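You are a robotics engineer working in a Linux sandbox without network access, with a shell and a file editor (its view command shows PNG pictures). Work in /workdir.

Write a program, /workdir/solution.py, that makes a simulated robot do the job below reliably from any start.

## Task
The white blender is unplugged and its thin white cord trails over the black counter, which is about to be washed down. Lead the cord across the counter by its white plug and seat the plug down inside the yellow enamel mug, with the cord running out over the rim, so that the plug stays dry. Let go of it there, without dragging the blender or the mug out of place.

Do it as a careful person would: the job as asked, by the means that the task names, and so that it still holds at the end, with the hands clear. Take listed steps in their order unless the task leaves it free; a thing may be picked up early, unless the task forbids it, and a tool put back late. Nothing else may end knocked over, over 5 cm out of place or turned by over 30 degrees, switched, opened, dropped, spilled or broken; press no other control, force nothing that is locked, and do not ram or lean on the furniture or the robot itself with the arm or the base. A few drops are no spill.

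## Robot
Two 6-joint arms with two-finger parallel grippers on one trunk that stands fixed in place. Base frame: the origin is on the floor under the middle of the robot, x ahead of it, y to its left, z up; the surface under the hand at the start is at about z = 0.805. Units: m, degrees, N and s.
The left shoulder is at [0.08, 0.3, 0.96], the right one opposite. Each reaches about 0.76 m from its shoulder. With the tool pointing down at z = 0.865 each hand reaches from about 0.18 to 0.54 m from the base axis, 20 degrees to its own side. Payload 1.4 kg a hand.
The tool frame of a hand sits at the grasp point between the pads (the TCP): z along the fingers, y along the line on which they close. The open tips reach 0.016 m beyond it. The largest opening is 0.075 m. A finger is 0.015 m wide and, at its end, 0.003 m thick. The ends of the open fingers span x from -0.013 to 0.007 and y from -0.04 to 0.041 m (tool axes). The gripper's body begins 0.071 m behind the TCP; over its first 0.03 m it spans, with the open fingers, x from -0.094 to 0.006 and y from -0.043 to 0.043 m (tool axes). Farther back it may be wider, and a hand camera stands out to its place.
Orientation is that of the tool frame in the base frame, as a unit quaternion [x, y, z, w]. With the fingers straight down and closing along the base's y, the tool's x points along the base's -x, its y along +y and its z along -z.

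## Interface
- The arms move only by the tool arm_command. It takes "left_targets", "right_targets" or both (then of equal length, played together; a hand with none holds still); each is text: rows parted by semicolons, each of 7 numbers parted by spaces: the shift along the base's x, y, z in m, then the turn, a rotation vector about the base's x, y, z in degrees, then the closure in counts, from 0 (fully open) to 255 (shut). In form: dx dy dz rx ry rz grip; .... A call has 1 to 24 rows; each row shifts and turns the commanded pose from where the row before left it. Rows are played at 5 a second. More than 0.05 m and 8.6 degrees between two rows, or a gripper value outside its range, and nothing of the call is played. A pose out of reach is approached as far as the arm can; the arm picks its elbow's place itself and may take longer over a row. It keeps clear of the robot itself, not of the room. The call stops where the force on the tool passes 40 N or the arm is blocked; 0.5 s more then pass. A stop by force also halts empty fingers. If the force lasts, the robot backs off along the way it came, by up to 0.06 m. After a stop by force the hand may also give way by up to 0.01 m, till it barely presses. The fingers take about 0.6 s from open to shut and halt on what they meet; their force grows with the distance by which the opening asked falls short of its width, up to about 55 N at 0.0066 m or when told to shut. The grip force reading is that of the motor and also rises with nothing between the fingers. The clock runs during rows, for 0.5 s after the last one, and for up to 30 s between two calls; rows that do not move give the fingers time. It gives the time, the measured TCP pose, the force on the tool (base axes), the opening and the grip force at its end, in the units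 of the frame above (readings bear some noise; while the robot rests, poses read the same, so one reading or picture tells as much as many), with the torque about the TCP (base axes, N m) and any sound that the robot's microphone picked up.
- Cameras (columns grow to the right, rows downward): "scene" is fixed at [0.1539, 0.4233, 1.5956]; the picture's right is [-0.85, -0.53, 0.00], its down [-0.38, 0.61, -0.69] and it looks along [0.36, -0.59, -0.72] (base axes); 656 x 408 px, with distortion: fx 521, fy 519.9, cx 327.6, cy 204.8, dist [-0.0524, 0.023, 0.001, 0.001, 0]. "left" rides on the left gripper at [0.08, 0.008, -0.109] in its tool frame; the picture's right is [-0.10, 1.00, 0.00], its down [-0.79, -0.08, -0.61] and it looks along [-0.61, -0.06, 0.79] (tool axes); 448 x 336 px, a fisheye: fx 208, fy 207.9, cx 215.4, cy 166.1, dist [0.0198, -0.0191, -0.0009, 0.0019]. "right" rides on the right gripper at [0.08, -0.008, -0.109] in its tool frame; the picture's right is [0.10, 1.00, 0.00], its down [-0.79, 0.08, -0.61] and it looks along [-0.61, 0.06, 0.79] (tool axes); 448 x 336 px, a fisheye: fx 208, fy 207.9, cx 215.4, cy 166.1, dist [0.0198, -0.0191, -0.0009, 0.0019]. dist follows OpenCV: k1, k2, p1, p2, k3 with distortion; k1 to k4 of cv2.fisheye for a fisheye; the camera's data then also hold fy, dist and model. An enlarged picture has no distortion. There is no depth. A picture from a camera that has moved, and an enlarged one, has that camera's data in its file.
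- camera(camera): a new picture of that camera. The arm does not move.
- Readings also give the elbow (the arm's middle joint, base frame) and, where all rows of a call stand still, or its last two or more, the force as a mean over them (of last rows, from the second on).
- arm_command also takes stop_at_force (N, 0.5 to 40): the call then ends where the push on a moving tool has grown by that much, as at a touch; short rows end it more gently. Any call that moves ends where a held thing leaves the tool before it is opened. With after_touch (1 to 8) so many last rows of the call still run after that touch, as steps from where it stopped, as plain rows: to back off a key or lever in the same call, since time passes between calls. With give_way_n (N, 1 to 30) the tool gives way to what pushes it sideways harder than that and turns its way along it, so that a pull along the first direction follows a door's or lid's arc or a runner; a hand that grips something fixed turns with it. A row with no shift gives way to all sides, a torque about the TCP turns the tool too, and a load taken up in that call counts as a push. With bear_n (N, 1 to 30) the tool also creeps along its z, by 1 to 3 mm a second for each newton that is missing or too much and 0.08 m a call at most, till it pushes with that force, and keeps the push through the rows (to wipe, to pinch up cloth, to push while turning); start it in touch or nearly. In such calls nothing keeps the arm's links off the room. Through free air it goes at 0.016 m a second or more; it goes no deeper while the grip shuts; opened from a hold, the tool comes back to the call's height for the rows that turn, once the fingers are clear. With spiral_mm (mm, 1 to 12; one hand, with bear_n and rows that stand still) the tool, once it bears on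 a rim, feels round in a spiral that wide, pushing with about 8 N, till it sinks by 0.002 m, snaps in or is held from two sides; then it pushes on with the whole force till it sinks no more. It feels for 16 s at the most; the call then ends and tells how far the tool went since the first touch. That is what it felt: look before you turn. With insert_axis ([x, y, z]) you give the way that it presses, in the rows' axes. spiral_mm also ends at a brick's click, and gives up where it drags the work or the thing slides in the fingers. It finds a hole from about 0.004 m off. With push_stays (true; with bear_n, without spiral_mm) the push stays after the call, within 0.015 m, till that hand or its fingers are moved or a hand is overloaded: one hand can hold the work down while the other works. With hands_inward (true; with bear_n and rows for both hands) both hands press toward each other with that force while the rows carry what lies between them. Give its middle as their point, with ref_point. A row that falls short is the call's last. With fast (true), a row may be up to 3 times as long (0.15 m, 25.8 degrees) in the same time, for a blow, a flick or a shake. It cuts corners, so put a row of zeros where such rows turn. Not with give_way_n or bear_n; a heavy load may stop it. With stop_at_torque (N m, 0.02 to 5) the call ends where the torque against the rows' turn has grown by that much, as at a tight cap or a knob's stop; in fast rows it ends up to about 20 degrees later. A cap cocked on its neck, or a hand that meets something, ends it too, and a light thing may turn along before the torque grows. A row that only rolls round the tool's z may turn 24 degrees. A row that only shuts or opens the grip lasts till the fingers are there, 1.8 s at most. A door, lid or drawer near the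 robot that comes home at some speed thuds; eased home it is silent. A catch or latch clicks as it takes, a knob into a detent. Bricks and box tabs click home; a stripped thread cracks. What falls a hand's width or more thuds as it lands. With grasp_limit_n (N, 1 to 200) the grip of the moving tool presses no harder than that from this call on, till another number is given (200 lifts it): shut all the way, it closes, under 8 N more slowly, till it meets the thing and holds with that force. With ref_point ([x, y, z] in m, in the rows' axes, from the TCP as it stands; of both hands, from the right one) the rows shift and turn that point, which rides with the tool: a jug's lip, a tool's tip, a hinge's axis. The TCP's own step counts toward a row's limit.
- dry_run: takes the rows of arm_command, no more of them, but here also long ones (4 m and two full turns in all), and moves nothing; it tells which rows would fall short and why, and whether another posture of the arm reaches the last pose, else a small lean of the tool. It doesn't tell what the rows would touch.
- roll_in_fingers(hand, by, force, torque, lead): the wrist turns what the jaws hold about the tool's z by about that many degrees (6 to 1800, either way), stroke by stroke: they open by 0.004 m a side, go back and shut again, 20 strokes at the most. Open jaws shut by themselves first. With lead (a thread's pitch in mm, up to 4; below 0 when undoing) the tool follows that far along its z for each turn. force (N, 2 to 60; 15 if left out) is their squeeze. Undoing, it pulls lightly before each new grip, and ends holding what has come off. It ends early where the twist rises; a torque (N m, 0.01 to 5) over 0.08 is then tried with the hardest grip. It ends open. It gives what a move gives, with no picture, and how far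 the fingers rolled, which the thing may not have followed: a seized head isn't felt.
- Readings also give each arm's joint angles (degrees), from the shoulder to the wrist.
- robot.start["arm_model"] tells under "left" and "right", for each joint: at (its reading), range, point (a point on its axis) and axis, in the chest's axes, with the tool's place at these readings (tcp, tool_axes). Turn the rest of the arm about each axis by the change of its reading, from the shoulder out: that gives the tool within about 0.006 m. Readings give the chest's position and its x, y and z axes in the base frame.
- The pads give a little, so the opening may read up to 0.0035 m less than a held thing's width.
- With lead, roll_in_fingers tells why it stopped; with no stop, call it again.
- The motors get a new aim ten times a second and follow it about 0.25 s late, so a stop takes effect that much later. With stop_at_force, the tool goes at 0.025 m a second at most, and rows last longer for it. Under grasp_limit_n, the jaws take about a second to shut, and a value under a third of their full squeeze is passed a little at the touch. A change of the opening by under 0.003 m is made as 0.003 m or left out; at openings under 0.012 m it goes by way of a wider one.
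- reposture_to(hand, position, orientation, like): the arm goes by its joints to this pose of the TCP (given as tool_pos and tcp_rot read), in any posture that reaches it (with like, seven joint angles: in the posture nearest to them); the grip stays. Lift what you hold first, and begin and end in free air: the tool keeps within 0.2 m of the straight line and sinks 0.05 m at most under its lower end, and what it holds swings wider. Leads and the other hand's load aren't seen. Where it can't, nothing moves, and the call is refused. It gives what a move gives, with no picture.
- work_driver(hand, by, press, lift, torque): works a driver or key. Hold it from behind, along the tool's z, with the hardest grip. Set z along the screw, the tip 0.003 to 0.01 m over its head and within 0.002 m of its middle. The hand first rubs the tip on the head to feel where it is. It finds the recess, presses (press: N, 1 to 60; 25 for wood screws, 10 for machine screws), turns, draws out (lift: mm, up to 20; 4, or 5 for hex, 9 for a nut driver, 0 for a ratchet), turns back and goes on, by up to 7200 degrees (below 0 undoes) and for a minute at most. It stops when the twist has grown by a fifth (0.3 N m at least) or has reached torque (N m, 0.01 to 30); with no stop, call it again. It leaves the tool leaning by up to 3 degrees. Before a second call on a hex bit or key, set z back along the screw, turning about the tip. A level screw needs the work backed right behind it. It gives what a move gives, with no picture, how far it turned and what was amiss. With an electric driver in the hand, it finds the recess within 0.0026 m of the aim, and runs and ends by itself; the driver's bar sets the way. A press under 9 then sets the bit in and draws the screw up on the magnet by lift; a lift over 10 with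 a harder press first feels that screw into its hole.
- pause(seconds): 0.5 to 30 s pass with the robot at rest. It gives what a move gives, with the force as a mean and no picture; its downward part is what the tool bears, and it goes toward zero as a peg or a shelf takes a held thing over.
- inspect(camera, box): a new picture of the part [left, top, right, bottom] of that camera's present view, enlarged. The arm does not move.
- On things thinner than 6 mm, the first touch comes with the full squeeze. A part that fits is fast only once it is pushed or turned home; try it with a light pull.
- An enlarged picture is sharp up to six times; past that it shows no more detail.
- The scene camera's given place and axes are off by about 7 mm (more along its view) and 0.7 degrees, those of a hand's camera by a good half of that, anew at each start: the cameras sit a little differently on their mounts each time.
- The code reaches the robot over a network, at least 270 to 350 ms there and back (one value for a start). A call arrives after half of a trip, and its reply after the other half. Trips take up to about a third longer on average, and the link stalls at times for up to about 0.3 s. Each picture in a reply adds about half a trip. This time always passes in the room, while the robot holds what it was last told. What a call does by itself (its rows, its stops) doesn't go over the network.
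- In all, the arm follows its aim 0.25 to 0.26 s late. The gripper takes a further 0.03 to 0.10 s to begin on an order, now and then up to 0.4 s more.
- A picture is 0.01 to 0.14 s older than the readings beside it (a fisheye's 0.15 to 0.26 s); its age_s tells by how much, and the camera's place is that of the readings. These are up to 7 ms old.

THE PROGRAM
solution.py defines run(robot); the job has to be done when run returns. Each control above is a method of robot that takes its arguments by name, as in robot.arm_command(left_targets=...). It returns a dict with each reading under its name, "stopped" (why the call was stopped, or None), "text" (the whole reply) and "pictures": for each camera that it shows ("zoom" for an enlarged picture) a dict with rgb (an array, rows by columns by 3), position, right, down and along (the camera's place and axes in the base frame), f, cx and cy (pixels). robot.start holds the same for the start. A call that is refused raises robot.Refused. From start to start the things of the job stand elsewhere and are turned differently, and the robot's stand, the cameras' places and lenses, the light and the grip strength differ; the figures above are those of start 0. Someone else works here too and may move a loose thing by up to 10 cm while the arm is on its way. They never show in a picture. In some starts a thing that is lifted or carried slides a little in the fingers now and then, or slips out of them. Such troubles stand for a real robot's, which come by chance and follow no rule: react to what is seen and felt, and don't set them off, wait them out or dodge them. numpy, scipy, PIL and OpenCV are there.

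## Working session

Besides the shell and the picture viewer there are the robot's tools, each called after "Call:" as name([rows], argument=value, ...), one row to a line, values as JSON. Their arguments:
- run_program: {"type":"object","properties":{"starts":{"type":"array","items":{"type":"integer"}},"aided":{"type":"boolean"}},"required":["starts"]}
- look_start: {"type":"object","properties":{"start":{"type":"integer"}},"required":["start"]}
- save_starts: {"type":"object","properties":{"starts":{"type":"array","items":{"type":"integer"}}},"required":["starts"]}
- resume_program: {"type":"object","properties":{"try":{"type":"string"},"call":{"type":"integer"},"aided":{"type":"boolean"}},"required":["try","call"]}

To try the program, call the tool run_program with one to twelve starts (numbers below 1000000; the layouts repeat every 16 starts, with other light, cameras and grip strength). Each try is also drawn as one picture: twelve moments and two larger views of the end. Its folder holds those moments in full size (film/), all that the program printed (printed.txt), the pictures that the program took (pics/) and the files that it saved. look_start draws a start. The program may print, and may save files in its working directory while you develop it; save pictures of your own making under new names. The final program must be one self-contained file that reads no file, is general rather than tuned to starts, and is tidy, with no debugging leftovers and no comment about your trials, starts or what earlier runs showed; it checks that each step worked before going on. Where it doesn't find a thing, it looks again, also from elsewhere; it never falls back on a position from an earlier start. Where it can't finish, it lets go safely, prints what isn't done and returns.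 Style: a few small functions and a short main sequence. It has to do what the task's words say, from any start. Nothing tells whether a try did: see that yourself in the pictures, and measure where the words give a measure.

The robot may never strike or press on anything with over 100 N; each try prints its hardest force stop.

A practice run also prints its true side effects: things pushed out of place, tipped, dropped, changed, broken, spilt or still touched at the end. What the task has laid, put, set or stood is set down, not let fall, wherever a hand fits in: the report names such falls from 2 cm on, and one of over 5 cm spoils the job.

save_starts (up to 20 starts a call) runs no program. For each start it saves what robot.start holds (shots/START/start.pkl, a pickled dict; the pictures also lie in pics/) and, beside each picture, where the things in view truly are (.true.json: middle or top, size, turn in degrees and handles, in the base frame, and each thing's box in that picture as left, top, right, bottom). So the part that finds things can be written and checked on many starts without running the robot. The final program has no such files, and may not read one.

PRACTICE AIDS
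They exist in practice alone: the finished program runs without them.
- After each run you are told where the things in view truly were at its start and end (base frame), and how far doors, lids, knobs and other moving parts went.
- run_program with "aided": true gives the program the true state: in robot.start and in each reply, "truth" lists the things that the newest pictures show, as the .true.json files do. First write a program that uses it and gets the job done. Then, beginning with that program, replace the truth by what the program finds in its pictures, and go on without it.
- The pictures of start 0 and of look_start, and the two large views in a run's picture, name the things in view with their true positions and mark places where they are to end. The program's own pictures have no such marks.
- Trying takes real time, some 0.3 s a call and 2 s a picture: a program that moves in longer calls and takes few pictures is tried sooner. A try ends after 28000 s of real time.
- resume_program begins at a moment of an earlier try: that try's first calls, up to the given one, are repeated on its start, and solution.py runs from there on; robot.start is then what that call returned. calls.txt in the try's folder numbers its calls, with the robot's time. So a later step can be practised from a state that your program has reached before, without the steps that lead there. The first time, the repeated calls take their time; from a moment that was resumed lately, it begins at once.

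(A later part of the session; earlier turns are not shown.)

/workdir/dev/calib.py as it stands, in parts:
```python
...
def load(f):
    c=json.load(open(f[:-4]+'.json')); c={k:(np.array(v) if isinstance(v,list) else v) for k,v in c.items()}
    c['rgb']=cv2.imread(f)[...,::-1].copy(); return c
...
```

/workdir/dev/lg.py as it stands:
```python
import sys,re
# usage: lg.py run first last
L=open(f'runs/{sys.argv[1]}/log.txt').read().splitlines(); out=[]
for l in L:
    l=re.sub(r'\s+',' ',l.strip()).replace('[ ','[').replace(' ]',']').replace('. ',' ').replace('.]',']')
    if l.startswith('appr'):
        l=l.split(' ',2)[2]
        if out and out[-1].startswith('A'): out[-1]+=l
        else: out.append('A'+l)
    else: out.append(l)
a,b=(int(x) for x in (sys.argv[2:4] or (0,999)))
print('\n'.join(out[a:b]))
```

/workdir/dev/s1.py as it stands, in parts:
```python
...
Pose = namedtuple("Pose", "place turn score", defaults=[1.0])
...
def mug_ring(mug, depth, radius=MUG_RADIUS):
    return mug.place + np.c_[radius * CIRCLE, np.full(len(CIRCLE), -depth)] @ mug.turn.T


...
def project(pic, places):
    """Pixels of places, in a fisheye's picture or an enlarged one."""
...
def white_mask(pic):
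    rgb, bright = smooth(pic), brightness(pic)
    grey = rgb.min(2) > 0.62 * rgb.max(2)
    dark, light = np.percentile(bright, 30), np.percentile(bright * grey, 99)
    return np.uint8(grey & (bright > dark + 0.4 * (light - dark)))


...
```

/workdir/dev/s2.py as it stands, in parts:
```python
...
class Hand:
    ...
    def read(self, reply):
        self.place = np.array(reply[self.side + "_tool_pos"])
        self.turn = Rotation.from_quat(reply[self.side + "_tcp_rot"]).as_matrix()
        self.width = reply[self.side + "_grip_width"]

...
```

Call:
run_program(starts=[0,1,3,9,10,12,13,15], aided=true)

```text
start 0: the program ran to its end; ended at 150 s after 102 calls; force stops 0; side effects: none; picture: runs/025_start0/film.png
truly, at the start (base frame, m): blender plug middle [0.55, -0.153, 0.822], turned 95.0 degrees; enamel mug middle [0.559, 0.07, 0.845], turned 51.0 degrees; corner cupboard door bolt middle [0.372, 0.21, 0.657], slid to 0.0 (shut 0.0, open 0.03); slice of bread middle [0.449, -0.57, 0.825]; slice of bread middle [0.449, -0.57, 0.812]; coffee maker switch middle [0.7, 0.214, 0.821], turned to -12.0 degrees (shut -12.0, open 12.0); corner cupboard latch middle [0.37, 0.133, 0.604], turned to -0.0 degrees (shut 0.0, open 90.0); coffee carafe middle [0.762, 0.211, 0.904], turned -144.0 degrees; aluminium beaker middle [0.52, -0.685, 0.86], turned -90.0 degrees; sandwich press switch middle [0.629, -0.63, 0.833], turned to -7.0 degrees (shut -7.0, open 7.0); blender cord middle [0.79, -0.208, 0.815]; sandwich press plate middle [0.743, -0.52, 0.898], turned to -0.0 degrees (shut 0.0, open 100.0); big water bottle middle [0.795, 0.447, 0.982], turned -84.0 degrees; sandwich press middle [0.766, -0.52, 0.839], turned -90.0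 degrees; blender dial middle [0.703, 0.001, 0.872], turned to 0.0 degrees (shut 0.0, open 100.0); coffee maker middle [0.81, 0.229, 0.955], turned -82.0 degrees
truly, at the end (base frame, m): blender plug middle [0.568, 0.085, 0.853], turned -168.0 degrees; enamel mug middle [0.58, 0.083, 0.845], turned 41.0 degrees; slice of bread middle [0.449, -0.57, 0.825]; slice of bread middle [0.449, -0.57, 0.812]; aluminium beaker middle [0.52, -0.685, 0.86], turned -90.0 degrees; lid middle [0.795, 0.447, 1.155], turned -84.0 degrees; sandwich press switch middle [0.629, -0.63, 0.833], turned to -7.0 degrees (shut -7.0, open 7.0)
truly, parts that move: corner cupboard door bolt slides from 0 (shut) to 30 (open) mm: 0 at the start, 0 to 0 on the way, 0 at the end; coffee maker switch turns from -12 (shut) to 12 (open) degrees: -12 at the start, -12 to -12 on the way, -12 at the end; corner cupboard latch turns from 0 (shut) to 90 (open) degrees: -0 at the start, -0 to -0 on the way, -0 at the end; sandwich press switch turns from -7 (shut) to 7 (open) degrees: -7 at the start, -7 to -7 on the way, -7 at the end; sandwich press plate turns from 0 (shut) to 100 (open) degrees: -0 at the start, -0 to -0 on the way, -0 at the end; blender dial turns from 0 (shut) to 100 (open) degrees: 0 at the start, 0 to 0 on the way, 0 at the end; blender rotor turns from 0 (shut) to 360 (open) degrees: 0 at the start, 0 to 0 on the way, 0 at the end; coffee maker lid turns from 0 (shut) to 93 (open) degrees: -0 at the start, -0 to -0 on the way, -0 at the end
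SLIP 0.85 [ 0.512 -0.006  0.959]
Trying again: the held thing left the tool
The plug is in the mug.

start 1: the program ran to its end; ended at 136 s after 87 calls; force stops 0; side effects: none; picture: runs/025_start1/film.png
truly, at the start (base frame, m): blender plug middle [0.6, -0.103, 0.822], turned 95.0 degrees; enamel mug middle [0.55, 0.195, 0.845], turned 24.0 degrees; corner cupboard door bolt middle [0.422, 0.26, 0.657], slid to 0.0 (shut 0.0, open 0.03); slice of bread middle [0.499, -0.52, 0.825]; slice of bread middle [0.499, -0.52, 0.812]; corner cupboard latch middle [0.42, 0.183, 0.604], turned to -0.0 degrees (shut 0.0, open 90.0); coffee maker switch middle [0.75, 0.264, 0.821], turned to -12.0 degrees (shut -12.0, open 12.0); aluminium beaker middle [0.57, -0.635, 0.86], turned -90.0 degrees; sandwich press switch middle [0.679, -0.58, 0.833], turned to -7.0 degrees (shut -7.0, open 7.0); coffee carafe middle [0.812, 0.261, 0.904], turned -144.0 degrees; sandwich press plate middle [0.793, -0.47, 0.898], turned to -0.0 degrees (shut 0.0, open 100.0); blender dial middle [0.753, 0.051, 0.872], turned to 0.0 degrees (shut 0.0, open 100.0)
truly, at the end (base frame, m): blender plug middle [0.533, 0.207, 0.845], turned -160.0 degrees; enamel mug middle [0.553, 0.198, 0.845], turned 13.0 degrees; slice of bread middle [0.499, -0.52, 0.825]; slice of bread middle [0.499, -0.52, 0.812]; aluminium beaker middle [0.57, -0.635, 0.86], turned -90.0 degrees; aluminium beaker middle [0.56, -0.72, 0.86], turned -90.0 degrees; sandwich press switch middle [0.679, -0.58, 0.833], turned to -7.0 degrees (shut -7.0, open 7.0)
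truly, parts that move: corner cupboard door bolt slides from 0 (shut) to 30 (open) mm: 0 at the start, 0 to 0 on the way, 0 at the end; corner cupboard latch turns from 0 (shut) to 90 (open) degrees: -0 at the start, -0 to -0 on the way, -0 at the end; coffee maker switch turns from -12 (shut) to 12 (open) degrees: -12 at the start, -12 to -12 on the way, -12 at the end; sandwich press switch turns from -7 (shut) to 7 (open) degrees: -7 at the start, -7 to -7 on the way, -7 at the end; sandwich press plate turns from 0 (shut) to 100 (open) degrees: -0 at the start, -0 to -0 on the way, -0 at the end; blender dial turns from 0 (shut) to 100 (open) degrees: 0 at the start, 0 to 0 on the way, 0 at the end; blender rotor turns from 0 (shut) to 360 (open) degrees: 0 at the start, 0 to 0 on the way, 0 at the end; coffee maker lid turns from 0 (shut) to 93 (open) degrees: -0 at the start, -0 to -0 on the way, -0 at the end
SLIP 0.7 [0.528 0.072 0.963]
Trying again: the held thing left the tool
The plug is in the mug.

start 3: the program ran to its end; ended at 147 s after 94 calls; force stops 0; side effects: none; picture: runs/025_start3/film.png
truly, at the start (base frame, m): blender plug middle [0.65, -0.053, 0.822], turned 106.0 degrees; enamel mug middle [0.637, 0.114, 0.845], turned 82.0 degrees; slice of bread middle [0.549, -0.47, 0.825]; slice of bread middle [0.549, -0.47, 0.812]; corner cupboard door bolt middle [0.472, 0.31, 0.657], slid to 0.0 (shut 0.0, open 0.03); corner cupboard latch middle [0.47, 0.233, 0.604], turned to -0.0 degrees (shut 0.0, open 90.0); aluminium beaker middle [0.62, -0.585, 0.86], turned -90.0 degrees; sandwich press switch middle [0.729, -0.53, 0.833], turned to -7.0 degrees (shut -7.0, open 7.0); coffee maker switch middle [0.8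, 0.314, 0.821], turned to -12.0 degrees (shut -12.0, open 12.0); aluminium beaker middle [0.61, -0.67, 0.86], turned -90.0 degrees
truly, at the end (base frame, m): blender plug middle [0.635, 0.113, 0.854], turned -158.0 degrees; enamel mug middle [0.638, 0.116, 0.845], turned 78.0 degrees; slice of bread middle [0.549, -0.47, 0.825]; slice of bread middle [0.549, -0.47, 0.812]; aluminium beaker middle [0.62, -0.585, 0.86], turned -90.0 degrees; aluminium beaker middle [0.61, -0.67, 0.86], turned -90.0 degrees
truly, parts that move: corner cupboard door bolt slides from 0 (shut) to 30 (open) mm: 0 at the start, 0 to 0 on the way, 0 at the end; corner cupboard latch turns from 0 (shut) to 90 (open) degrees: -0 at the start, -0 to -0 on the way, -0 at the end; sandwich press switch turns from -7 (shut) to 7 (open) degrees: -7 at the start, -7 to -7 on the way, -7 at the end; coffee maker switch turns from -12 (shut) to 12 (open) degrees: -12 at the start, -12 to -12 on the way, -12 at the end; blender dial turns from 0 (shut) to 100 (open) degrees: 0 at the start, 0 to 0 on the way, 0 at the end; blender rotor turns from 0 (shut) to 360 (open) degrees: 0 at the start, 0 to 0 on the way, 0 at the end; sandwich press plate turns from 0 (shut) to 100 (open) degrees: -0 at the start, -0 to -0 on the way, -0 at the end; corner cupboard right door turns from 0 (shut) to 115 (open) degrees: 0 at the start, 0 to 0 on the way, 0 at the end
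SLIP 0.85 [0.595 0.052 0.96 ]
Trying again: the held thing left the tool
The plug is in the mug.

start 9: the program ran to its end; ended at 128 s after 84 calls; force stops 0; side effects: none; picture: runs/025_start9/film.png
truly, at the start (base frame, m): blender plug middle [0.55, -0.053, 0.822], turned 95.0 degrees; enamel mug middle [0.533, 0.211, 0.845], turned -43.0 degrees; slice of bread middle [0.449, -0.47, 0.825]; slice of bread middle [0.449, -0.47, 0.812]; corner cupboard door bolt middle [0.372, 0.31, 0.657], slid to 0.0 (shut 0.0, open 0.03); corner cupboard latch middle [0.37, 0.233, 0.604], turned to -0.0 degrees (shut 0.0, open 90.0); coffee maker switch middle [0.7, 0.314, 0.821], turned to -12.0 degrees (shut -12.0, open 12.0); aluminium beaker middle [0.52, -0.585, 0.86], turned -90.0 degrees; sandwich press switch middle [0.629, -0.53, 0.833], turned to -7.0 degrees (shut -7.0, open 7.0); blender dial middle [0.703, 0.101, 0.872], turned to 0.0 degrees (shut 0.0, open 100.0); sandwich press plate middle [0.743, -0.42, 0.898], turned to -0.0 degrees (shut 0.0, open 100.0); coffee carafe middle [0.762, 0.311, 0.904], turned -144.0 degrees; sandwich press middle [0.766, -0.42, 0.839], turned -90.0 degrees; aluminium beaker middle [0.51, -0.67, 0.86], turned -90.0 degrees; coffee maker middle [0.81, 0.329, 0.955], turned -82.0 degrees; blender cord middle [0.79, -0.108, 0.815]
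truly, at the end (base frame, m): blender plug middle [0.515, 0.224, 0.86], turned -163.0 degrees; enamel mug middle [0.533, 0.21, 0.845], turned -42.0 degrees; slice of bread middle [0.449, -0.47, 0.825]; slice of bread middle [0.449, -0.47, 0.812]; aluminium beaker middle [0.52, -0.585, 0.86], turned -90.0 degrees; aluminium beaker middle [0.51, -0.67, 0.86], turned -90.0 degrees; sandwich press switch middle [0.629, -0.53, 0.833], turned to -7.0 degrees (shut -7.0, open 7.0); sandwich press plate middle [0.743, -0.42, 0.898], turned to -0.0 degrees (shut 0.0, open 100.0); corner cupboard door bolt middle [0.372, 0.31, 0.657], slid to 0.0 (shut 0.0, open 0.03); coffee maker switch middle [0.7, 0.314, 0.821], turned to -12.0 degrees (shut -12.0, open 12.0)
truly, parts that move: corner cupboard door bolt slides from 0 (shut) to 30 (open) mm: 0 at the start, 0 to 0 on the way, 0 at the end; corner cupboard latch turns from 0 (shut) to 90 (open) degrees: -0 at the start, -0 to -0 on the way, -0 at the end; coffee maker switch turns from -12 (shut) to 12 (open) degrees: -12 at the start, -12 to -12 on the way, -12 at the end; sandwich press switch turns from -7 (shut) to 7 (open) degrees: -7 at the start, -7 to -7 on the way, -7 at the end; blender dial turns from 0 (shut) to 100 (open) degrees: 0 at the start, 0 to 0 on the way, 0 at the end; sandwich press plate turns from 0 (shut) to 100 (open) degrees: -0 at the start, -0 to -0 on the way, -0 at the end; blender rotor turns from 0 (shut) to 360 (open) degrees: 0 at the start, 0 to 0 on the way, 0 at the end; coffee maker lid turns from 0 (shut) to 93 (open) degrees: -0 at the start, -0 to -0 on the way, -0 at the end
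SLIP 1.0 [0.494 0.189 0.971]
Trying again: the held thing left the tool
The plug is in the mug.

start 10: the program ran to its end; ended at 455 s after 300 calls; force stops 0; side effects: none; picture: runs/025_start10/film.png
truly, at the start (base frame, m): blender plug middle [0.6, -0.103, 0.822], turned 81.0 degrees; enamel mug middle [0.621, 0.059, 0.845], turned 42.0 degrees; corner cupboard door bolt middle [0.422, 0.26, 0.657], slid to 0.0 (shut 0.0, open 0.03); slice of bread middle [0.499, -0.52, 0.825]; slice of bread middle [0.499, -0.52, 0.812]; corner cupboard latch middle [0.42, 0.183, 0.604], turned to -0.0 degrees (shut 0.0, open 90.0); coffee maker switch middle [0.75, 0.264, 0.821], turned to -12.0 degrees (shut -12.0, open 12.0); aluminium beaker middle [0.57, -0.635, 0.86], turned -90.0 degrees; sandwich press switch middle [0.679, -0.58, 0.833], turned to -7.0 degrees (shut -7.0, open 7.0); coffee carafe middle [0.812, 0.261, 0.904], turned -144.0 degrees; blender dial middle [0.753, 0.051, 0.872], turned to 0.0 degrees (shut 0.0, open 100.0); sandwich press plate middle [0.793, -0.47, 0.898], turned to -0.0 degrees (shut 0.0, open 100.0)
truly, at the end (base frame, m): blender plug middle [0.502, 0.031, 0.822], turned 85.0 degrees; enamel mug middle [0.621, 0.059, 0.845], turned 42.0 degrees; blender dial middle [0.753, 0.051, 0.872], turned to 0.0 degrees (shut 0.0, open 100.0); blender cord middle [0.783, -0.084, 0.812]; blender rotor middle [0.85, 0.065, 0.987], turned to 0.0 degrees (shut 0.0, open 360.0); blender jug middle [0.847, 0.095, 1.079], turned 96.0 degrees; blender middle [0.85, 0.065, 0.893], turned -82.0 degrees; coffee maker switch middle [0.75, 0.264, 0.821], turned to -12.0 degrees (shut -12.0, open 12.0); blender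 lid middle [0.85, 0.064, 1.203], turned -81.0 degrees; coffee carafe middle [0.812, 0.261, 0.904], turned -144.0 degrees; corner cupboard door bolt middle [0.422, 0.26, 0.657], slid to 0.0 (shut 0.0, open 0.03); corner cupboard latch middle [0.42, 0.183, 0.604], turned to -0.0 degrees (shut 0.0, open 90.0)
truly, parts that move: corner cupboard door bolt slides from 0 (shut) to 30 (open) mm: 0 at the start, 0 to 0 on the way, 0 at the end; corner cupboard latch turns from 0 (shut) to 90 (open) degrees: -0 at the start, -0 to -0 on the way, -0 at the end; coffee maker switch turns from -12 (shut) to 12 (open) degrees: -12 at the start, -12 to -12 on the way, -12 at the end; sandwich press switch turns from -7 (shut) to 7 (open) degrees: -7 at the start, -7 to -7 on the way, -7 at the end; blender dial turns from 0 (shut) to 100 (open) degrees: 0 at the start, 0 to 0 on the way, 0 at the end; sandwich press plate turns from 0 (shut) to 100 (open) degrees: -0 at the start, -0 to -0 on the way, -0 at the end; blender rotor turns from 0 (shut) to 360 (open) degrees: 0 at the start, 0 to 0 on the way, 0 at the end; coffee maker lid turns from 0 (shut) to 93 (open) degrees: -0 at the start, -0 to -0 on the way, -0 at the end
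SLIP 0.85 [ 0.56  -0.014  0.953]
Trying again: the held thing left the tool
Trying again: the mug is not where it was
Trying again: the mug is not where it was
Trying again: the mug is not where it was
Trying again: the mug is not where it was
Trying again: the mug is not where it was
Trying again: the mug is not where it was
Not done: the plug is not seated in the mug.

start 12: the program ran to its end; ended at 132 s after 87 calls; force stops 0; side effects: none; picture: runs/025_start12/film.png
truly, at the start (base frame, m): blender plug middle [0.55, -0.053, 0.822], turned 95.0 degrees; enamel mug middle [0.461, 0.229, 0.845], turned -158.0 degrees; slice of bread middle [0.449, -0.47, 0.825]; slice of bread middle [0.449, -0.47, 0.812]; corner cupboard door bolt middle [0.372, 0.31, 0.657], slid to 0.0 (shut 0.0, open 0.03); corner cupboard latch middle [0.37, 0.233, 0.604], turned to -0.0 degrees (shut 0.0, open 90.0); aluminium beaker middle [0.52, -0.585, 0.86], turned -90.0 degrees; coffee maker switch middle [0.7, 0.314, 0.821], turned to -12.0 degrees (shut -12.0, open 12.0); sandwich press switch middle [0.629, -0.53, 0.833], turned to -7.0 degrees (shut -7.0, open 7.0); blender dial middle [0.703, 0.101, 0.872], turned to 0.0 degrees (shut 0.0, open 100.0); sandwich press plate middle [0.743, -0.42, 0.898], turned to -0.0 degrees (shut 0.0, open 100.0); coffee carafe middle [0.762, 0.311, 0.904], turned -144.0 degrees; aluminium beaker middle [0.51, -0.67, 0.86], turned -90.0 degrees; sandwich press middle [0.766, -0.42, 0.839], turned -90.0 degrees; coffee maker middle [0.81, 0.329, 0.955], turned -82.0 degrees; blender middle [0.8, 0.115, 0.893], turned -82.0 degrees
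truly, at the end (base frame, m): blender plug middle [0.478, 0.253, 0.851], turned -154.0 degrees; enamel mug middle [0.461, 0.237, 0.845], turned -169.0 degrees; slice of bread middle [0.449, -0.47, 0.825]; slice of bread middle [0.449, -0.47, 0.812]; aluminium beaker middle [0.52, -0.585, 0.86], turned -90.0 degrees; aluminium beaker middle [0.51, -0.67, 0.86], turned -90.0 degrees; sandwich press switch middle [0.629, -0.53, 0.833], turned to -7.0 degrees (shut -7.0, open 7.0); sandwich press plate middle [0.743, -0.42, 0.898], turned to -0.0 degrees (shut 0.0, open 100.0)
truly, parts that move: corner cupboard door bolt slides from 0 (shut) to 30 (open) mm: 0 at the start, 0 to 0 on the way, 0 at the end; corner cupboard latch turns from 0 (shut) to 90 (open) degrees: -0 at the start, -0 to -0 on the way, -0 at the end; coffee maker switch turns from -12 (shut) to 12 (open) degrees: -12 at the start, -12 to -12 on the way, -12 at the end; sandwich press switch turns from -7 (shut) to 7 (open) degrees: -7 at the start, -7 to -7 on the way, -7 at the end; blender dial turns from 0 (shut) to 100 (open) degrees: 0 at the start, 0 to 0 on the way, 0 at the end; sandwich press plate turns from 0 (shut) to 100 (open) degrees: -0 at the start, -0 to -0 on the way, -0 at the end; blender rotor turns from 0 (shut) to 360 (open) degrees: 0 at the start, 0 to 0 on the way, 0 at the end; coffee maker lid turns from 0 (shut) to 93 (open) degrees: -0 at the start, -0 to -0 on the way, -0 at the end
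SLIP 0.7 [0.491 0.11  0.971]
Trying again: the held thing left the tool
The plug is in the mug.

start 13: the program ran to its end; ended at 423 s after 273 calls; force stops 0; side effects: none; picture: runs/025_start13/film.png
truly, at the start (base frame, m): blender plug middle [0.65, -0.153, 0.822], turned 81.0 degrees; enamel mug middle [0.682, -0.041, 0.845], turned -26.0 degrees; corner cupboard door bolt middle [0.472, 0.21, 0.657], slid to 0.0 (shut 0.0, open 0.03); slice of bread middle [0.549, -0.57, 0.825]; slice of bread middle [0.549, -0.57, 0.812]; corner cupboard latch middle [0.47, 0.133, 0.604], turned to -0.0 degrees (shut 0.0, open 90.0); coffee maker switch middle [0.8, 0.214, 0.821], turned to -12.0 degrees (shut -12.0, open 12.0); aluminium beaker middle [0.62, -0.685, 0.86], turned -90.0 degrees
truly, at the end (base frame, m): blender plug middle [0.699, -0.004, 0.847], turned -165.0 degrees; enamel mug middle [0.719, -0.025, 0.845], turned -23.0 degrees; slice of bread middle [0.549, -0.57, 0.825]; slice of bread middle [0.549, -0.57, 0.812]; aluminium beaker middle [0.62, -0.685, 0.86], turned -90.0 degrees
truly, parts that move: corner cupboard door bolt slides from 0 (shut) to 30 (open) mm: 0 at the start, 0 to 0 on the way, 0 at the end; corner cupboard latch turns from 0 (shut) to 90 (open) degrees: -0 at the start, -0 to -0 on the way, -0 at the end; coffee maker switch turns from -12 (shut) to 12 (open) degrees: -12 at the start, -12 to -12 on the way, -12 at the end; blender dial turns from 0 (shut) to 100 (open) degrees: 0 at the start, 0 to 0 on the way, 0 at the end; blender rotor turns from 0 (shut) to 360 (open) degrees: 0 at the start, 0 to 0 on the way, 0 at the end; sandwich press plate turns from 0 (shut) to 100 (open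) degrees: -0 at the start, -0 to -0 on the way, -0 at the end; coffee maker lid turns from 0 (shut) to 93 (open) degrees: -0 at the start, -0 to -0 on the way, -0 at the end
SLIP 0.85 [ 0.625 -0.065  0.962]
Trying again: the held thing left the tool
Trying again: the mug is not where it was
Trying again: the mug is not where it was
Trying again: the mug is not where it was
Trying again: the mug is not where it was
The plug is in the mug.

start 15: the program ran to its end; ended at 146 s after 103 calls; force stops 0; side effects: none; picture: runs/025_start15/film.png
truly, at the start (base frame, m): blender plug middle [0.6, -0.053, 0.822], turned 95.0 degrees; enamel mug middle [0.488, 0.057, 0.845], turned -129.0 degrees; slice of bread middle [0.499, -0.47, 0.825]; slice of bread middle [0.499, -0.47, 0.812]; corner cupboard door bolt middle [0.422, 0.31, 0.657], slid to 0.0 (shut 0.0, open 0.03); corner cupboard latch middle [0.42, 0.233, 0.604], turned to -0.0 degrees (shut 0.0, open 90.0); aluminium beaker middle [0.57, -0.585, 0.86], turned -90.0 degrees; coffee maker switch middle [0.75, 0.314, 0.821], turned to -12.0 degrees (shut -12.0, open 12.0); sandwich press switch middle [0.679, -0.53, 0.833], turned to -7.0 degrees (shut -7.0, open 7.0); blender dial middle [0.753, 0.101, 0.872], turned to 0.0 degrees (shut 0.0, open 100.0); aluminium beaker middle [0.56, -0.67, 0.86], turned -90.0 degrees; sandwich press plate middle [0.793, -0.42, 0.898], turned to -0.0 degrees (shut 0.0, open 100.0); coffee carafe middle [0.812, 0.311, 0.904], turned -144.0 degrees; sandwich press middle [0.816, -0.42, 0.839], turned -90.0 degrees
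truly, at the end (base frame, m): blender plug middle [0.526, 0.095, 0.855], turned -141.0 degrees; enamel mug middle [0.523, 0.068, 0.845], turned -105.0 degrees; slice of bread middle [0.499, -0.47, 0.825]; slice of bread middle [0.499, -0.47, 0.812]; aluminium beaker middle [0.57, -0.585, 0.86], turned -90.0 degrees; aluminium beaker middle [0.56, -0.67, 0.86], turned -90.0 degrees; sandwich press switch middle [0.679, -0.53, 0.833], turned to -7.0 degrees (shut -7.0, open 7.0)
truly, parts that move: corner cupboard door bolt slides from 0 (shut) to 30 (open) mm: 0 at the start, 0 to 0 on the way, 0 at the end; corner cupboard latch turns from 0 (shut) to 90 (open) degrees: -0 at the start, -0 to -0 on the way, -0 at the end; coffee maker switch turns from -12 (shut) to 12 (open) degrees: -12 at the start, -12 to -12 on the way, -12 at the end; sandwich press switch turns from -7 (shut) to 7 (open) degrees: -7 at the start, -7 to -7 on the way, -7 at the end; blender dial turns from 0 (shut) to 100 (open) degrees: 0 at the start, 0 to 0 on the way, 0 at the end; sandwich press plate turns from 0 (shut) to 100 (open) degrees: -0 at the start, -0 to -0 on the way, -0 at the end; blender rotor turns from 0 (shut) to 360 (open) degrees: 0 at the start, 0 to 0 on the way, 0 at the end; corner cupboard right door turns from 0 (shut) to 115 (open) degrees: 0 at the start, 0 to 0 on the way, 0 at the end
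SLIP 0.7 [0.506 0.01  0.964]
Trying again: the held thing left the tool
The plug is in the mug.
```

```bash
cd /workdir; for s in 0 10 13 15 9; do echo "=== $s"; python3 dev/lg.py 025_start$s | sed -n '/SLIP/,$p' | grep -v '^A' | cut -c1-170 | head -34; done
```

```text
=== 0
SLIP 0.85
TROUBLE the held thing left the tool
SNAP trouble [0.512 -0.006 0.959] [0 0 0] 0.0 | ([0.49, 0.007, 0.822], [0.805, 0.839]) ([0.559, 0.07, 0.845], 51.0, 0)
mug [0.549 0.056 0.891] [-0 -3 -0] 0.89
plug [0.496 -0.005 0.824] [-2 -0 -5] 0.91
plug [0.492 0.001 0.828] [-1 -2 -5] 0.98
plug [0.491 0 0.826] [-0 -3 -4] 0.97
tilt 26 miss [-5.3 0.4 18.5] rot [-0.4 -1.1 -0.6]
plug [0.49 -0 0.826] [-0 -3 -4] 0.92
tilt 26 miss [0.6 0.6 0.5] rot [-0.5 -1.5 -0.4]
shut 0.0234
plug [0.486 -0.001 0.841] [-2 -2 -6] 0.91
held [16.4 -0.3 5] slid [-0.5 2.5 -1.1] [1.1 -0.7 1.6] 0.0234
plug [0.49 0 0.959] [1 -3 -7] 0.80
held [17.7 -0.7 6.5] slid [1.2 -0.5 1.5] [-0.4 4.4 0.7] 0.0234
mug [0.565 0.066 0.895] [-0 -3 -0] 0.94
plug [0.564 0.068 0.962] [12 -45 32] 0.93
held [16.5 0.9 7] slid [-1.1 1.6 0.5] [1.7 0.2 -1.2] 0.0234
mug [0.563 0.068 0.894] [-1 -2 -0] 0.68
again [-2.1 1.1 -0.8]
spot [2.6 -3.2 6]
SNAP down [0.565 0.065 0.899] [0.1 2.2 10] 0.0234 | ([0.562, 0.072, 0.873], [0.848, 0.898]) ([0.573, 0.078, 0.845], 50.0, 0)
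SNAP open [0.529 0.038 0.967] [3.8 4.1 8] 0.0343 | ([0.562, 0.08, 0.859], [0.827, 0.89]) ([0.574, 0.079, 0.845], 46.0, 0)
cal left [-1.1 0.4 4.3]
mug [0.559 0.065 0.887] [-3 -0 0] 0.91
cord 305.56678601562464
push tilt 33.51804086163139
SNAP push [0.553 0.066 0.869] [3.2 -1 14.6] 0.0 | ([0.577, 0.08, 0.843], [0.815, 0.872]) ([0.581, 0.082, 0.845], 41.0, 0)
mug [0.565 0.071 0.887] [-2 -0 -0] 0.91
SNAP end [0.518 0.086 0.965] [4.6 -0.8 -5.3] 0.0 | ([0.568, 0.085, 0.853], [0.822, 0.884]) ([0.58, 0.083, 0.845], 41.0, 0)
cord 3293.4928692775866
=== 10
SLIP 0.85
TROUBLE the held thing left the tool
SNAP trouble [0.56 -0.014 0.953] [0 0 0] 0.0 | ([0.506, 0.017, 0.822], [0.805, 0.839]) ([0.621, 0.059, 0.845], 42.0, 0)
mug [0.599 0.033 0.87] [-1 1 0] 0.82
plug [0.495 -0.006 0.81] [-3 4 -7] 0.92
plug [0.505 -0.007 0.813] [-2 1 -6] 0.99
plug [0.508 -0.002 0.816] [-2 1 -6] 0.93
tilt 30 miss [-12.2 6.3 17.1] rot [-0.3 -2.1 1.1]
plug [0.508 -0.001 0.818] [-1 1 -6] 0.95
tilt 30 miss [-1.4 2 -0.9] rot [-0.7 -2.5 0.8]
shut 0.0234
plug [0.504 -0.003 0.832] [-3 3 -7] 0.91
held [16.5 -0.4 6.3] slid [0.4 0.2 -0.1] [1.2 0.2 0.3] 0.0234
plug [0.51 -0.002 0.956] [-2 -6 -5] 0.87
held [16.3 0.1 7.5] slid [-0.2 0.6 1.2] [-0.4 0 -2.4] 0.0234
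mug [0.607 0.039 0.874] [-1 1 -0] 0.89
plug [0.609 0.047 0.946] [12 -41 30] 0.81
held [15.8 0.5 6.3] slid [-0.5 0.4 -1.2] [-0.2 -0.8 2.1] 0.0234
mug [0.611 0.043 0.874] [-2 3 -0] 0.35
mug [0.607 0.04 0.875] [-1 1 0] 0.90
plug [0.61 0.048 0.948] [12 -38 30] 0.78
held [16 0.7 5.2] slid [0.2 0.2 -1.1] [0 2.8 0.6] 0.0234
mug [0.61 0.043 0.874] [-2 3 0] 0.28
mug [0.606 0.042 0.875] [-1 2 0] 0.90
plug [0.608 0.048 0.948] [10 -36 31] 0.84
held [16.3 0.6 5.2] slid [0.3 -0.1 0] [-0.1 2.7 -1.2] 0.0234
mug [0.61 0.044 0.874] [-2 3 0] 0.30
TROUBLE the mug is not where it was
SNAP trouble [0.518 -0.002 0.835] [3.1 6.3 22.8] 0.0234 | ([0.507, 0.017, 0.827], [0.808, 0.845]) ([0.621, 0.059, 0.845], 42.0, 0)
mug [0.599 0.033 0.869] [-1 1 0] 0.82
plug [0.495 -0.006 0.809] [-3 4 -6] 0.91
plug [0.504 -0.006 0.813] [-2 0 -6] 0.98
plug [0.507 -0.001 0.816] [-2 1 -6] 0.95
tilt 30 miss [-10.6 6.7 17.5] rot [-0.2 -2.4 0.9]
=== 13
SLIP 0.85
TROUBLE the held thing left the tool
SNAP trouble [0.625 -0.065 0.962] [0 0 0] 0.0 | ([0.608, -0.055, 0.822], [0.805, 0.839]) ([0.683, -0.041, 0.845], -26.0, 0)
mug [0.666 -0.024 0.9] [1 -4 0] 0.76
plug [0.611 -0.055 0.831] [0 -2 -16] 0.90
plug [0.607 -0.06 0.827] [0 -3 -16] 0.98
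plug [0.605 -0.061 0.826] [-0 -3 -17] 0.82
tilt 46 miss [0.5 -2.1 18.7] rot [0.4 -1 0.5]
plug [0.605 -0.061 0.825] [0 -3 -16] 0.85
tilt 46 miss [0.7 -3.4 2.6] rot [0.1 -1 0.8]
shut 0.0235
plug [0.601 -0.061 0.835] [-2 -1 -16] 0.80
held [21.3 -0.8 0.5] slid [-0.3 4.3 0] [-0.2 0.2 -0.6] 0.0235
plug [0.605 -0.061 0.945] [-5 -15 -16] 0.74
held [21.7 -0.5 -1.9] slid [0.5 0.2 -2.4] [0.8 -8.9 -0.9] 0.0235
mug [0.681 -0.035 0.898] [0 -5 0] 0.93
plug [0.67 -0.035 0.962] [5 -32 22] 0.77
held [23.5 -1.6 0.2] slid [1.7 -1 2.1] [-1 9.3 1.2] 0.0235
mug [0.684 -0.037 0.894] [-1 -4 0] 0.34
mug [0.684 -0.035 0.896] [0 -4 0] 0.92
plug [0.673 -0.036 0.96] [5 -32 22] 0.80
held [23.5 -1.9 -0] slid [0.1 -0.4 -0.2] [-0.2 -0.3 0.4] 0.0235
mug [0.682 -0.036 0.895] [-0 -5 0] 0.41
mug [0.684 -0.035 0.895] [0 -4 -0] 0.92
plug [0.675 -0.036 0.962] [5 -32 22] 0.79
held [22.6 -1.3 0.4] slid [-0.9 0.6 0.4] [0.2 -0.7 0.2] 0.0235
mug [0.681 -0.035 0.895] [-1 -5 -0] 0.35
TROUBLE the mug is not where it was
SNAP trouble [0.617 -0.059 0.844] [-0.1 4.2 15.4] 0.0231 | ([0.607, -0.05, 0.824], [0.806, 0.841]) ([0.698, -0.043, 0.845], -27.0, 0)
mug [0.682 -0.028 0.901] [1 -4 0] 0.80
plug [0.612 -0.053 0.831] [0 -2 -15] 0.93
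plug [0.606 -0.055 0.827] [0 -3 -15] 0.99
plug [0.605 -0.056 0.826] [-1 -4 -16] 0.86
tilt 44 miss [0.6 -4.2 19.4] rot [0.8 -0.3 0.1]
=== 15
SLIP 0.7
TROUBLE the held thing left the tool
SNAP trouble [0.506 0.011 0.964] [0 0 0] 0.0 | ([0.475, -0.002, 0.822], [0.805, 0.839]) ([0.488, 0.057, 0.845], -129.0, 0)
mug [0.501 0.07 0.897] [2 -2 -0] 0.89
plug [0.482 -0.007 0.829] [0 -1 18] 0.94
plug [0.479 -0.005 0.828] [1 -2 17] 0.99
plug [0.48 -0.006 0.826] [2 -2 18] 1.00
tilt 20 miss [-6.5 -4.4 23.3] rot [0 -1.4 -0.4]
plug [0.48 -0.006 0.826] [2 -2 18] 0.99
tilt 20 miss [2.6 -1 1.2] rot [0.5 -1.3 -0.4]
plug [0.48 -0.006 0.826] [2 -2 18] 0.99
tilt 20 miss [4 -0.8 -0.1] rot [0.6 -1.9 -0.3]
plug [0.48 -0.007 0.826] [2 -2 18] 0.99
tilt 20 miss [-3.2 1 -5] rot [0 -1.2 -0.5]
plug [0.48 -0.006 0.826] [2 -2 18] 0.98
tilt 20 miss [-5.4 2.4 -4.2] rot [-0.3 -0.8 -0.6]
plug [0.48 -0.006 0.827] [2 -2 18] 1.00
tilt 20 miss [5.7 0.4 3.7] rot [0.2 -1.7 -0.4]
plug [0.479 -0.005 0.826] [2 -3 18] 0.98
tilt 20 miss [0.2 1.6 -0.5] rot [-0.3 -0.7 -0.4]
shut 0.0236
plug [0.476 -0.008 0.842] [1 -1 17] 0.94
held [14.6 -0.3 9.8] slid [-0 0.2 -0.4] [0.6 0.1 0.2] 0.0236
plug [0.48 -0.009 0.954] [2 -7 17] 0.88
held [14.5 -0.3 9.7] slid [-0.2 0.1 -0] [-0.1 0.2 0.5] 0.0236
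mug [0.523 0.086 0.9] [3 -2 0] 0.91
plug [0.519 0.082 0.957] [15 -42 36] 0.84
held [13.8 -1.3 9.5] slid [-0.6 -1 -0.2] [1.4 12 -0.2] 0.0236
mug [0.523 0.086 0.899] [3 -1 0] 0.72
again [0.5 -0.3 -1.2]
spot [0.4 -3.1 6]
SNAP down [0.524 0.083 0.904] [-0.5 -0.6 5.5] 0.0236 | ([0.525, 0.089, 0.877], [0.852, 0.902]) ([0.523, 0.063, 0.845], -101.0, 0)
SNAP open [0.49 0.053 0.972] [3.3 1.7 3.5] 0.0345 | ([0.519, 0.091, 0.861], [0.829, 0.893]) ([0.522, 0.064, 0.845], -101.0, 0)
cal left [-0.4 -1.4 -6.6]
=== 9
SLIP 1.0
TROUBLE the held thing left the tool
SNAP trouble [0.494 0.189 0.971] [0 0 0] 0.0 | ([0.519, 0.217, 0.883], [0.852, 0.914]) ([0.533, 0.211, 0.845], -43.0, 0)
mug [0.529 0.226 0.907] [3 -2 0] 0.92
plug [0.369 0.134 0.792] [122 -129 10] 0.56
plug [0.912 0.314 0.746] [-37 -37 61] 0.40
mug [0.518 0.23 0.905] [4 -1 -0] 0.93
plug [0.726 0.052 0.857] [-49 21 -37] 0.30
plug [0.723 0.178 0.839] [-109 -50 26] 0.39
plug [0.864 0.174 0.793] [-57 17 -38] 0.53
mug [0.532 0.222 0.908] [3 -2 0] 0.92
plug [0.774 0.099 0.823] [-43 -151 80] 0.39
plug [0.5 -0.452 0.795] [-56 31 -55] 0.56
plug [0.355 0.051 0.858] [-5 -8 -87] 0.45
mug [0.522 0.231 0.907] [4 -2 0] 0.91
plug [0.865 0.225 0.79] [-99 -75 47] 0.46
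plug [0.847 0.284 0.758] [83 27 38] 0.36
mug [0.522 0.227 0.908] [4 -2 -0] 0.86
plug [0.742 0.03 0.854] [-5 154 -80] 0.46
plug [0.639 0.045 0.892] [-92 -111 43] 0.49
plug [0.87 0.27 0.777] [-121 121 14] 0.42
cal left [2.4 1.2 3.1]
mug [0.52 0.218 0.896] [-2 -3 -0] 0.92
cord 2310.5492662617517
push tilt 23.622269452274775
SNAP push [0.516 0.218 0.875] [1.9 3 7.6] 0.0 | ([0.519, 0.216, 0.851], [0.821, 0.881]) ([0.533, 0.21, 0.845], -42.0, 0)
mug [0.52 0.217 0.896] [-2 -3 0] 0.91
SNAP end [0.471 0.228 0.968] [0.4 1.4 -2.4] 0.0 | ([0.515, 0.224, 0.86], [0.828, 0.892]) ([0.533, 0.21, 0.845], -42.0, 0)
cord 362.0420199745191
```

```bash
cd /workdir && cat dev/t7.py; ls runs/025_start10/k* | head -30 | tr '\n' ' '; ls runs/025_start13/k* | head -30| tr '\n' ' '
```

```text
import pickle,time,sys,glob,re
from multiprocessing import Pool
exec(open('dev/s1.py').read())
cv2.setNumThreads(1)
np.set_printoptions(precision=1,suppress=True,linewidth=200)
REFIT=sys.argv[1]!='show'
def one(f):
    pic,place,turn,old=pickle.load(open(f,'rb')); kind=f.split('_')[-1][:-4]; t=time.time(); r=Pose(*old)
    ol=mug_outline if kind in('mug','cord') else plug_outline
    if REFIT: r=fit_mug(pic,place,turn) if ol is mug_outline else fit_plug(pic,place,*turn)
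    im=(255*(pic['rgb'][...,::-1]/255.)**0.7).astype(np.uint8).copy()
    for p in project(pic,probes(pic,ol(pic,r),7)[0]): cv2.circle(im,(int(round(p[0])),int(round(p[1]))),1,(0,0,255),-1)
    im=cv2.resize(im,(S,S),interpolation=cv2.INTER_AREA); nm=f[5:].replace('_start','/').replace('.pkl','')
    cv2.putText(im,f'{nm} {r.score:.2f}',(2,12),0,0.42,(0,255,255),1)
    d=(r.place-old[0])*1000; a=turn_between(old[1],r.turn)
    return nm,old[2],r.score,d,a,time.time()-t,im
fs=[f for a in sys.argv[3:] for f in sorted(glob.glob('runs/'+a))]; C=int(sys.argv[2]); S=min(1500//C,330)
if __name__=='__main__':
    R=Pool(2).map(one,fs); mode=sys.argv[1]
    L=[r for r in R if mode!='bad' or r[1]<=0.7 or r[2]<0.7 or np.linalg.norm(r[3])>4][:C*4]
    if REFIT:
        print('n',len(R),'old/new',np.mean([r[1] for r in R]).round(2),np.mean([r[2] for r in R]).round(2),'t',round(max(r[5] for r in R),1))
        for r in L: print(r[0],f'{r[1]:.2f}>{r[2]:.2f}',r[3],r[4])
    ims=[r[6] for r in L]
    while len(ims)%C or not ims: ims.append(np.zeros((S,S,3),np.uint8))
    cv2.imwrite('viz/a.png',np.vstack([np.hstack(ims[k:k+C]) for k in range(0,len(ims),C)]))
runs/025_start10/k001_mug.pkl runs/025_start10/k002_plug.pkl runs/025_start10/k003_plug.pkl runs/025_start10/k004_plug.pkl runs/025_start10/k005_plug.pkl runs/025_start10/k006_held.pkl runs/025_start10/k007_held.pkl runs/025_start10/k008_mug.pkl runs/025_start10/k009_plug.pkl runs/025_start10/k010_plug.pkl runs/025_start10/k011_plug.pkl runs/025_start10/k012_plug.pkl runs/025_start10/k013_held.pkl runs/025_start10/k014_held.pkl runs/025_start10/k015_mug.pkl runs/025_start10/k016_held.pkl runs/025_start10/k017_mug.pkl runs/025_start10/k018_mug.pkl runs/025_start10/k019_held.pkl runs/025_start10/k020_mug.pkl runs/025_start10/k021_mug.pkl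 runs/025_start10/k022_held.pkl runs/025_start10/k023_mug.pkl runs/025_start10/k024_mug.pkl runs/025_start10/k025_plug.pkl runs/025_start10/k026_plug.pkl runs/025_start10/k027_plug.pkl runs/025_start10/k028_plug.pkl runs/025_start10/k029_held.pkl runs/025_start10/k030_held.pkl runs/025_start13/k001_mug.pkl runs/025_start13/k002_plug.pkl runs/025_start13/k003_plug.pkl runs/025_start13/k004_plug.pkl runs/025_start13/k005_plug.pkl runs/025_start13/k006_held.pkl runs/025_start13/k007_held.pkl runs/025_start13/k008_mug.pkl runs/025_start13/k009_plug.pkl runs/025_start13/k010_plug.pkl runs/025_start13/k011_plug.pkl runs/025_start13/k012_plug.pkl runs/025_start13/k013_held.pkl runs/025_start13/k014_held.pkl runs/025_start13/k015_mug.pkl runs/025_start13/k016_held.pkl runs/025_start13/k017_mug.pkl runs/025_start13/k018_mug.pkl runs/025_start13/k019_held.pkl runs/025_start13/k020_mug.pkl runs/025_start13/k021_mug.pkl runs/025_start13/k022_held.pkl runs/025_start13/k023_mug.pkl runs/025_start13/k024_mug.pkl runs/025_start13/k025_plug.pkl runs/025_start13/k026_plug.pkl runs/025_start13/k027_plug.pkl runs/025_start13/k028_plug.pkl runs/025_start13/k029_held.pkl runs/025_start13/k030_held.pkl 
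```

View /workdir/runs/025_start15/film.png

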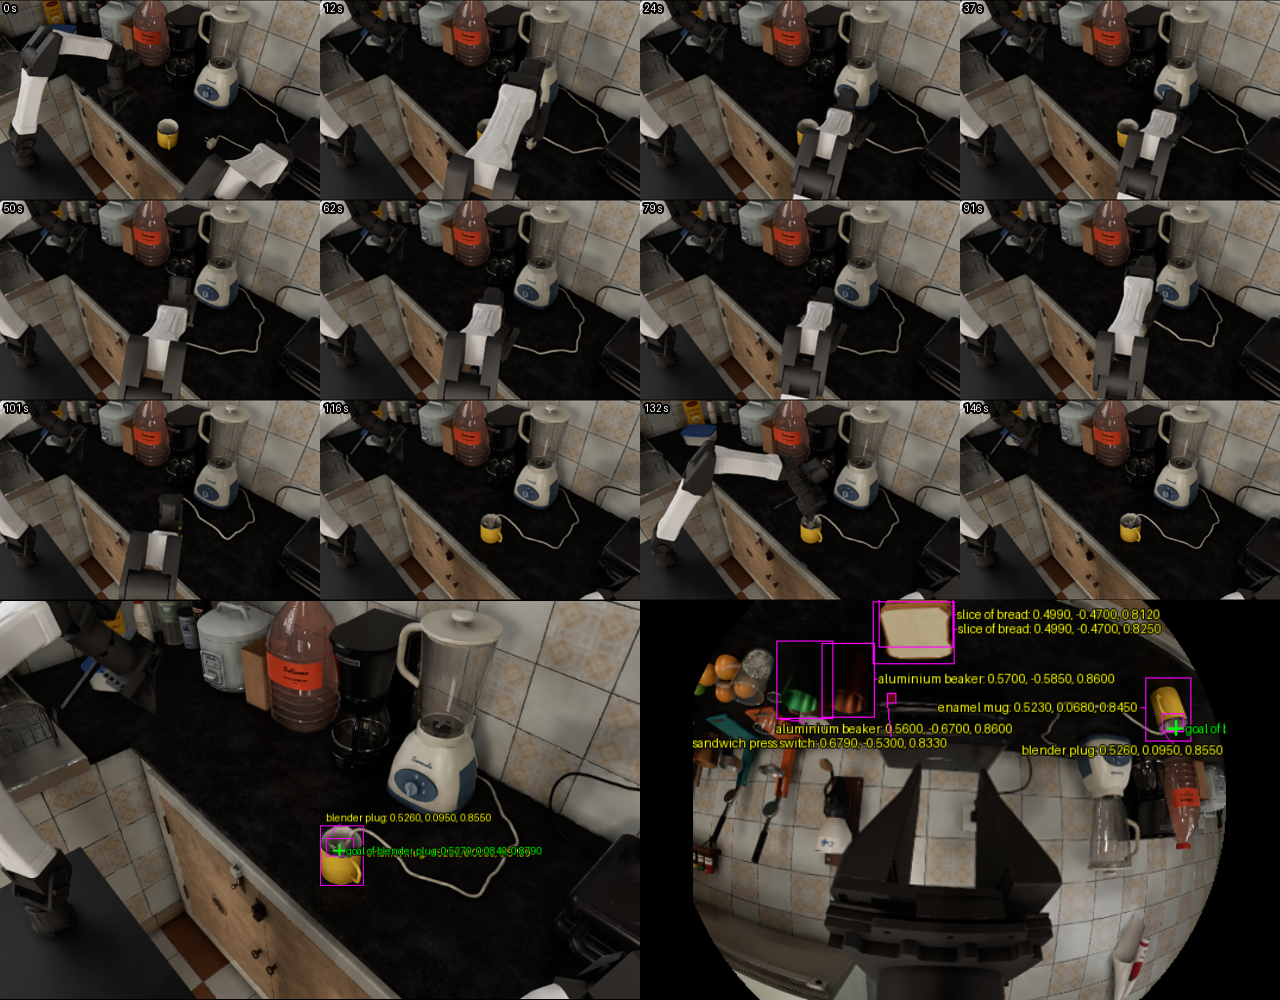

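```bash
cd /workdir && python3 dev/t7.py show 4 025_start10/k015_mug.pkl 025_start10/k017_mug.pkl 025_start13/k015_mug.pkl 025_start13/k017_mug.pkl 023_start204/k010_mug.pkl 023_start205/k010_mug.pkl 025_start0/k017_mug.pkl 023_start207/k010_mug.pkl
```

```text
(no output)
```

View /workdir/viz/a.png

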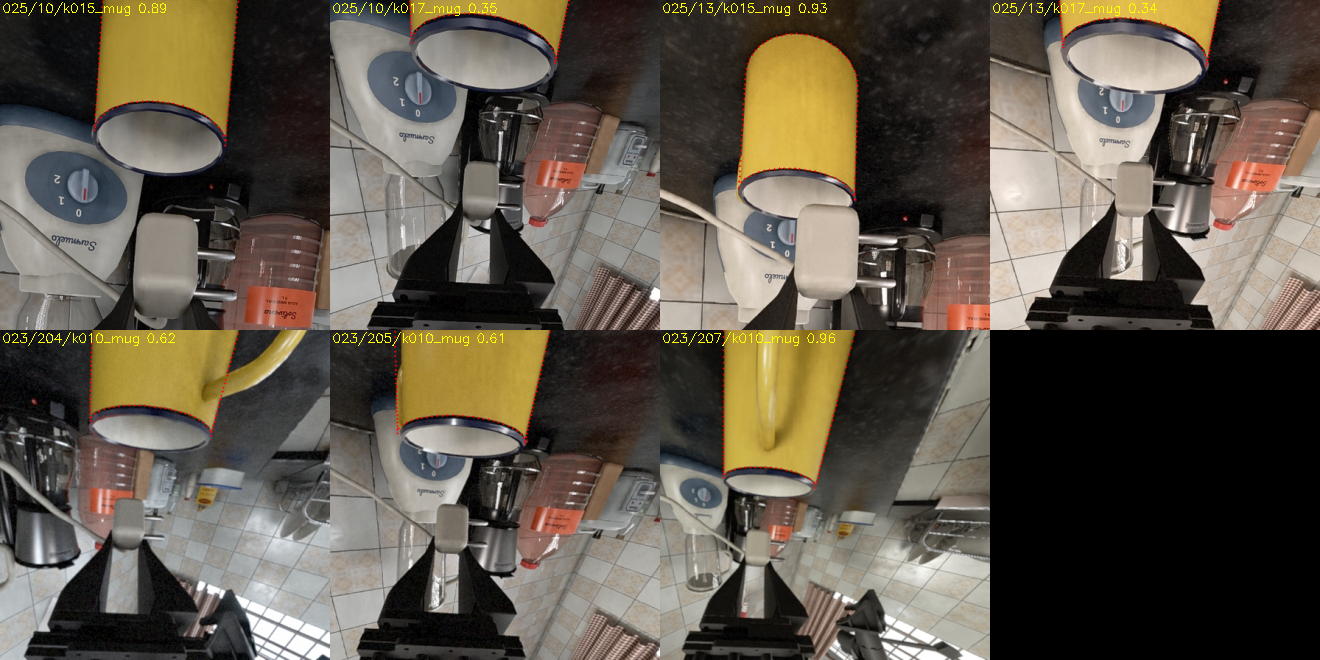

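```bash
cd /workdir && cat dev/t8.py; grep -H "^cord" runs/02[2-5]*/log.txt | awk '{split($1,a,"/"); if ($2<200) print a[2], int($2)}' | tr '\n' ';'; ls runs/023_start207/*cord* runs/023_start111/*cord*; cat > dev/t9.py <<'EOF'
import pickle,sys,glob
exec(open('dev/s1.py').read())
ims=[]
for f in [f for a in sys.argv[1:] for f in sorted(glob.glob('runs/'+a))]:
    pic,place,turn,m=pickle.load(open(f,'rb')); mug=Pose(*m)
    im=pic['rgb'][...,::-1].copy(); w=white_mask(pic)
    im2=im.copy(); im2[w>0]=(0,255,0)
    for r in (0.03,0.043):
        for p in project(pic,mug_ring(mug,0,r)): cv2.circle(im2,(int(p[0]),int(p[1])),2,(0,0,255),-1)
    cv2.putText(im,f[5:],(2,14),0,0.5,(0,255,255),1)
    ims.append(np.vstack([cv2.resize(i,(370,370)) for i in (im,im2)]))
cv2.imwrite('viz/a.png',np.hstack(ims))
EOF
python3 dev/t9.py '023_start207/*cord*' '023_start111/*cord*'
```

```text
import pickle,sys,glob
exec(open('dev/s1.py').read())
def test(pic,mug):
    white=white_mask(pic)
    labels=cv2.connectedComponents(white)[1]
    inside,near=(area_of(pic,mug_ring(mug,0,r))>0 for r in (0.03,0.043))
    joined=np.isin(labels,labels[inside])&(white>0)
    return (joined&~near).sum()/(pixels_per_metre(pic,mug.place)/1000)**2,joined
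ims=[]
for pat in sys.argv[1:]:
    out=[]
    for f in sorted(glob.glob('runs/'+pat)):
        pic,place,turn,old=pickle.load(open(f,'rb')); a,j=test(pic,Pose(*old)); out.append(round(a))
        if ('cord' in f)!=(a>10) or len(ims)<0:
            im=pic['rgb'][...,::-1].copy(); im[j,2]=255; im=cv2.resize(im,(300,300)); cv2.putText(im,f[5:-4],(2,12),0,0.42,(0,255,255),1); ims.append(im)
    print(pat,out)
ims=ims[:15]
while len(ims)%5 or not ims: ims.append(np.zeros((300,300,3),np.uint8))
cv2.imwrite('viz/a.png',np.vstack([np.hstack(ims[k:k+5]) for k in range(0,len(ims),5)]))
022_start102 17;022_start103 47;023_start111 58;023_start207 38;023_start207 44;025_start15 19;runs/023_start111/k012_cord.pkl
runs/023_start111/k014_cord.pkl
runs/023_start207/k012_cord.pkl
runs/023_start207/k014_cord.pkl
```

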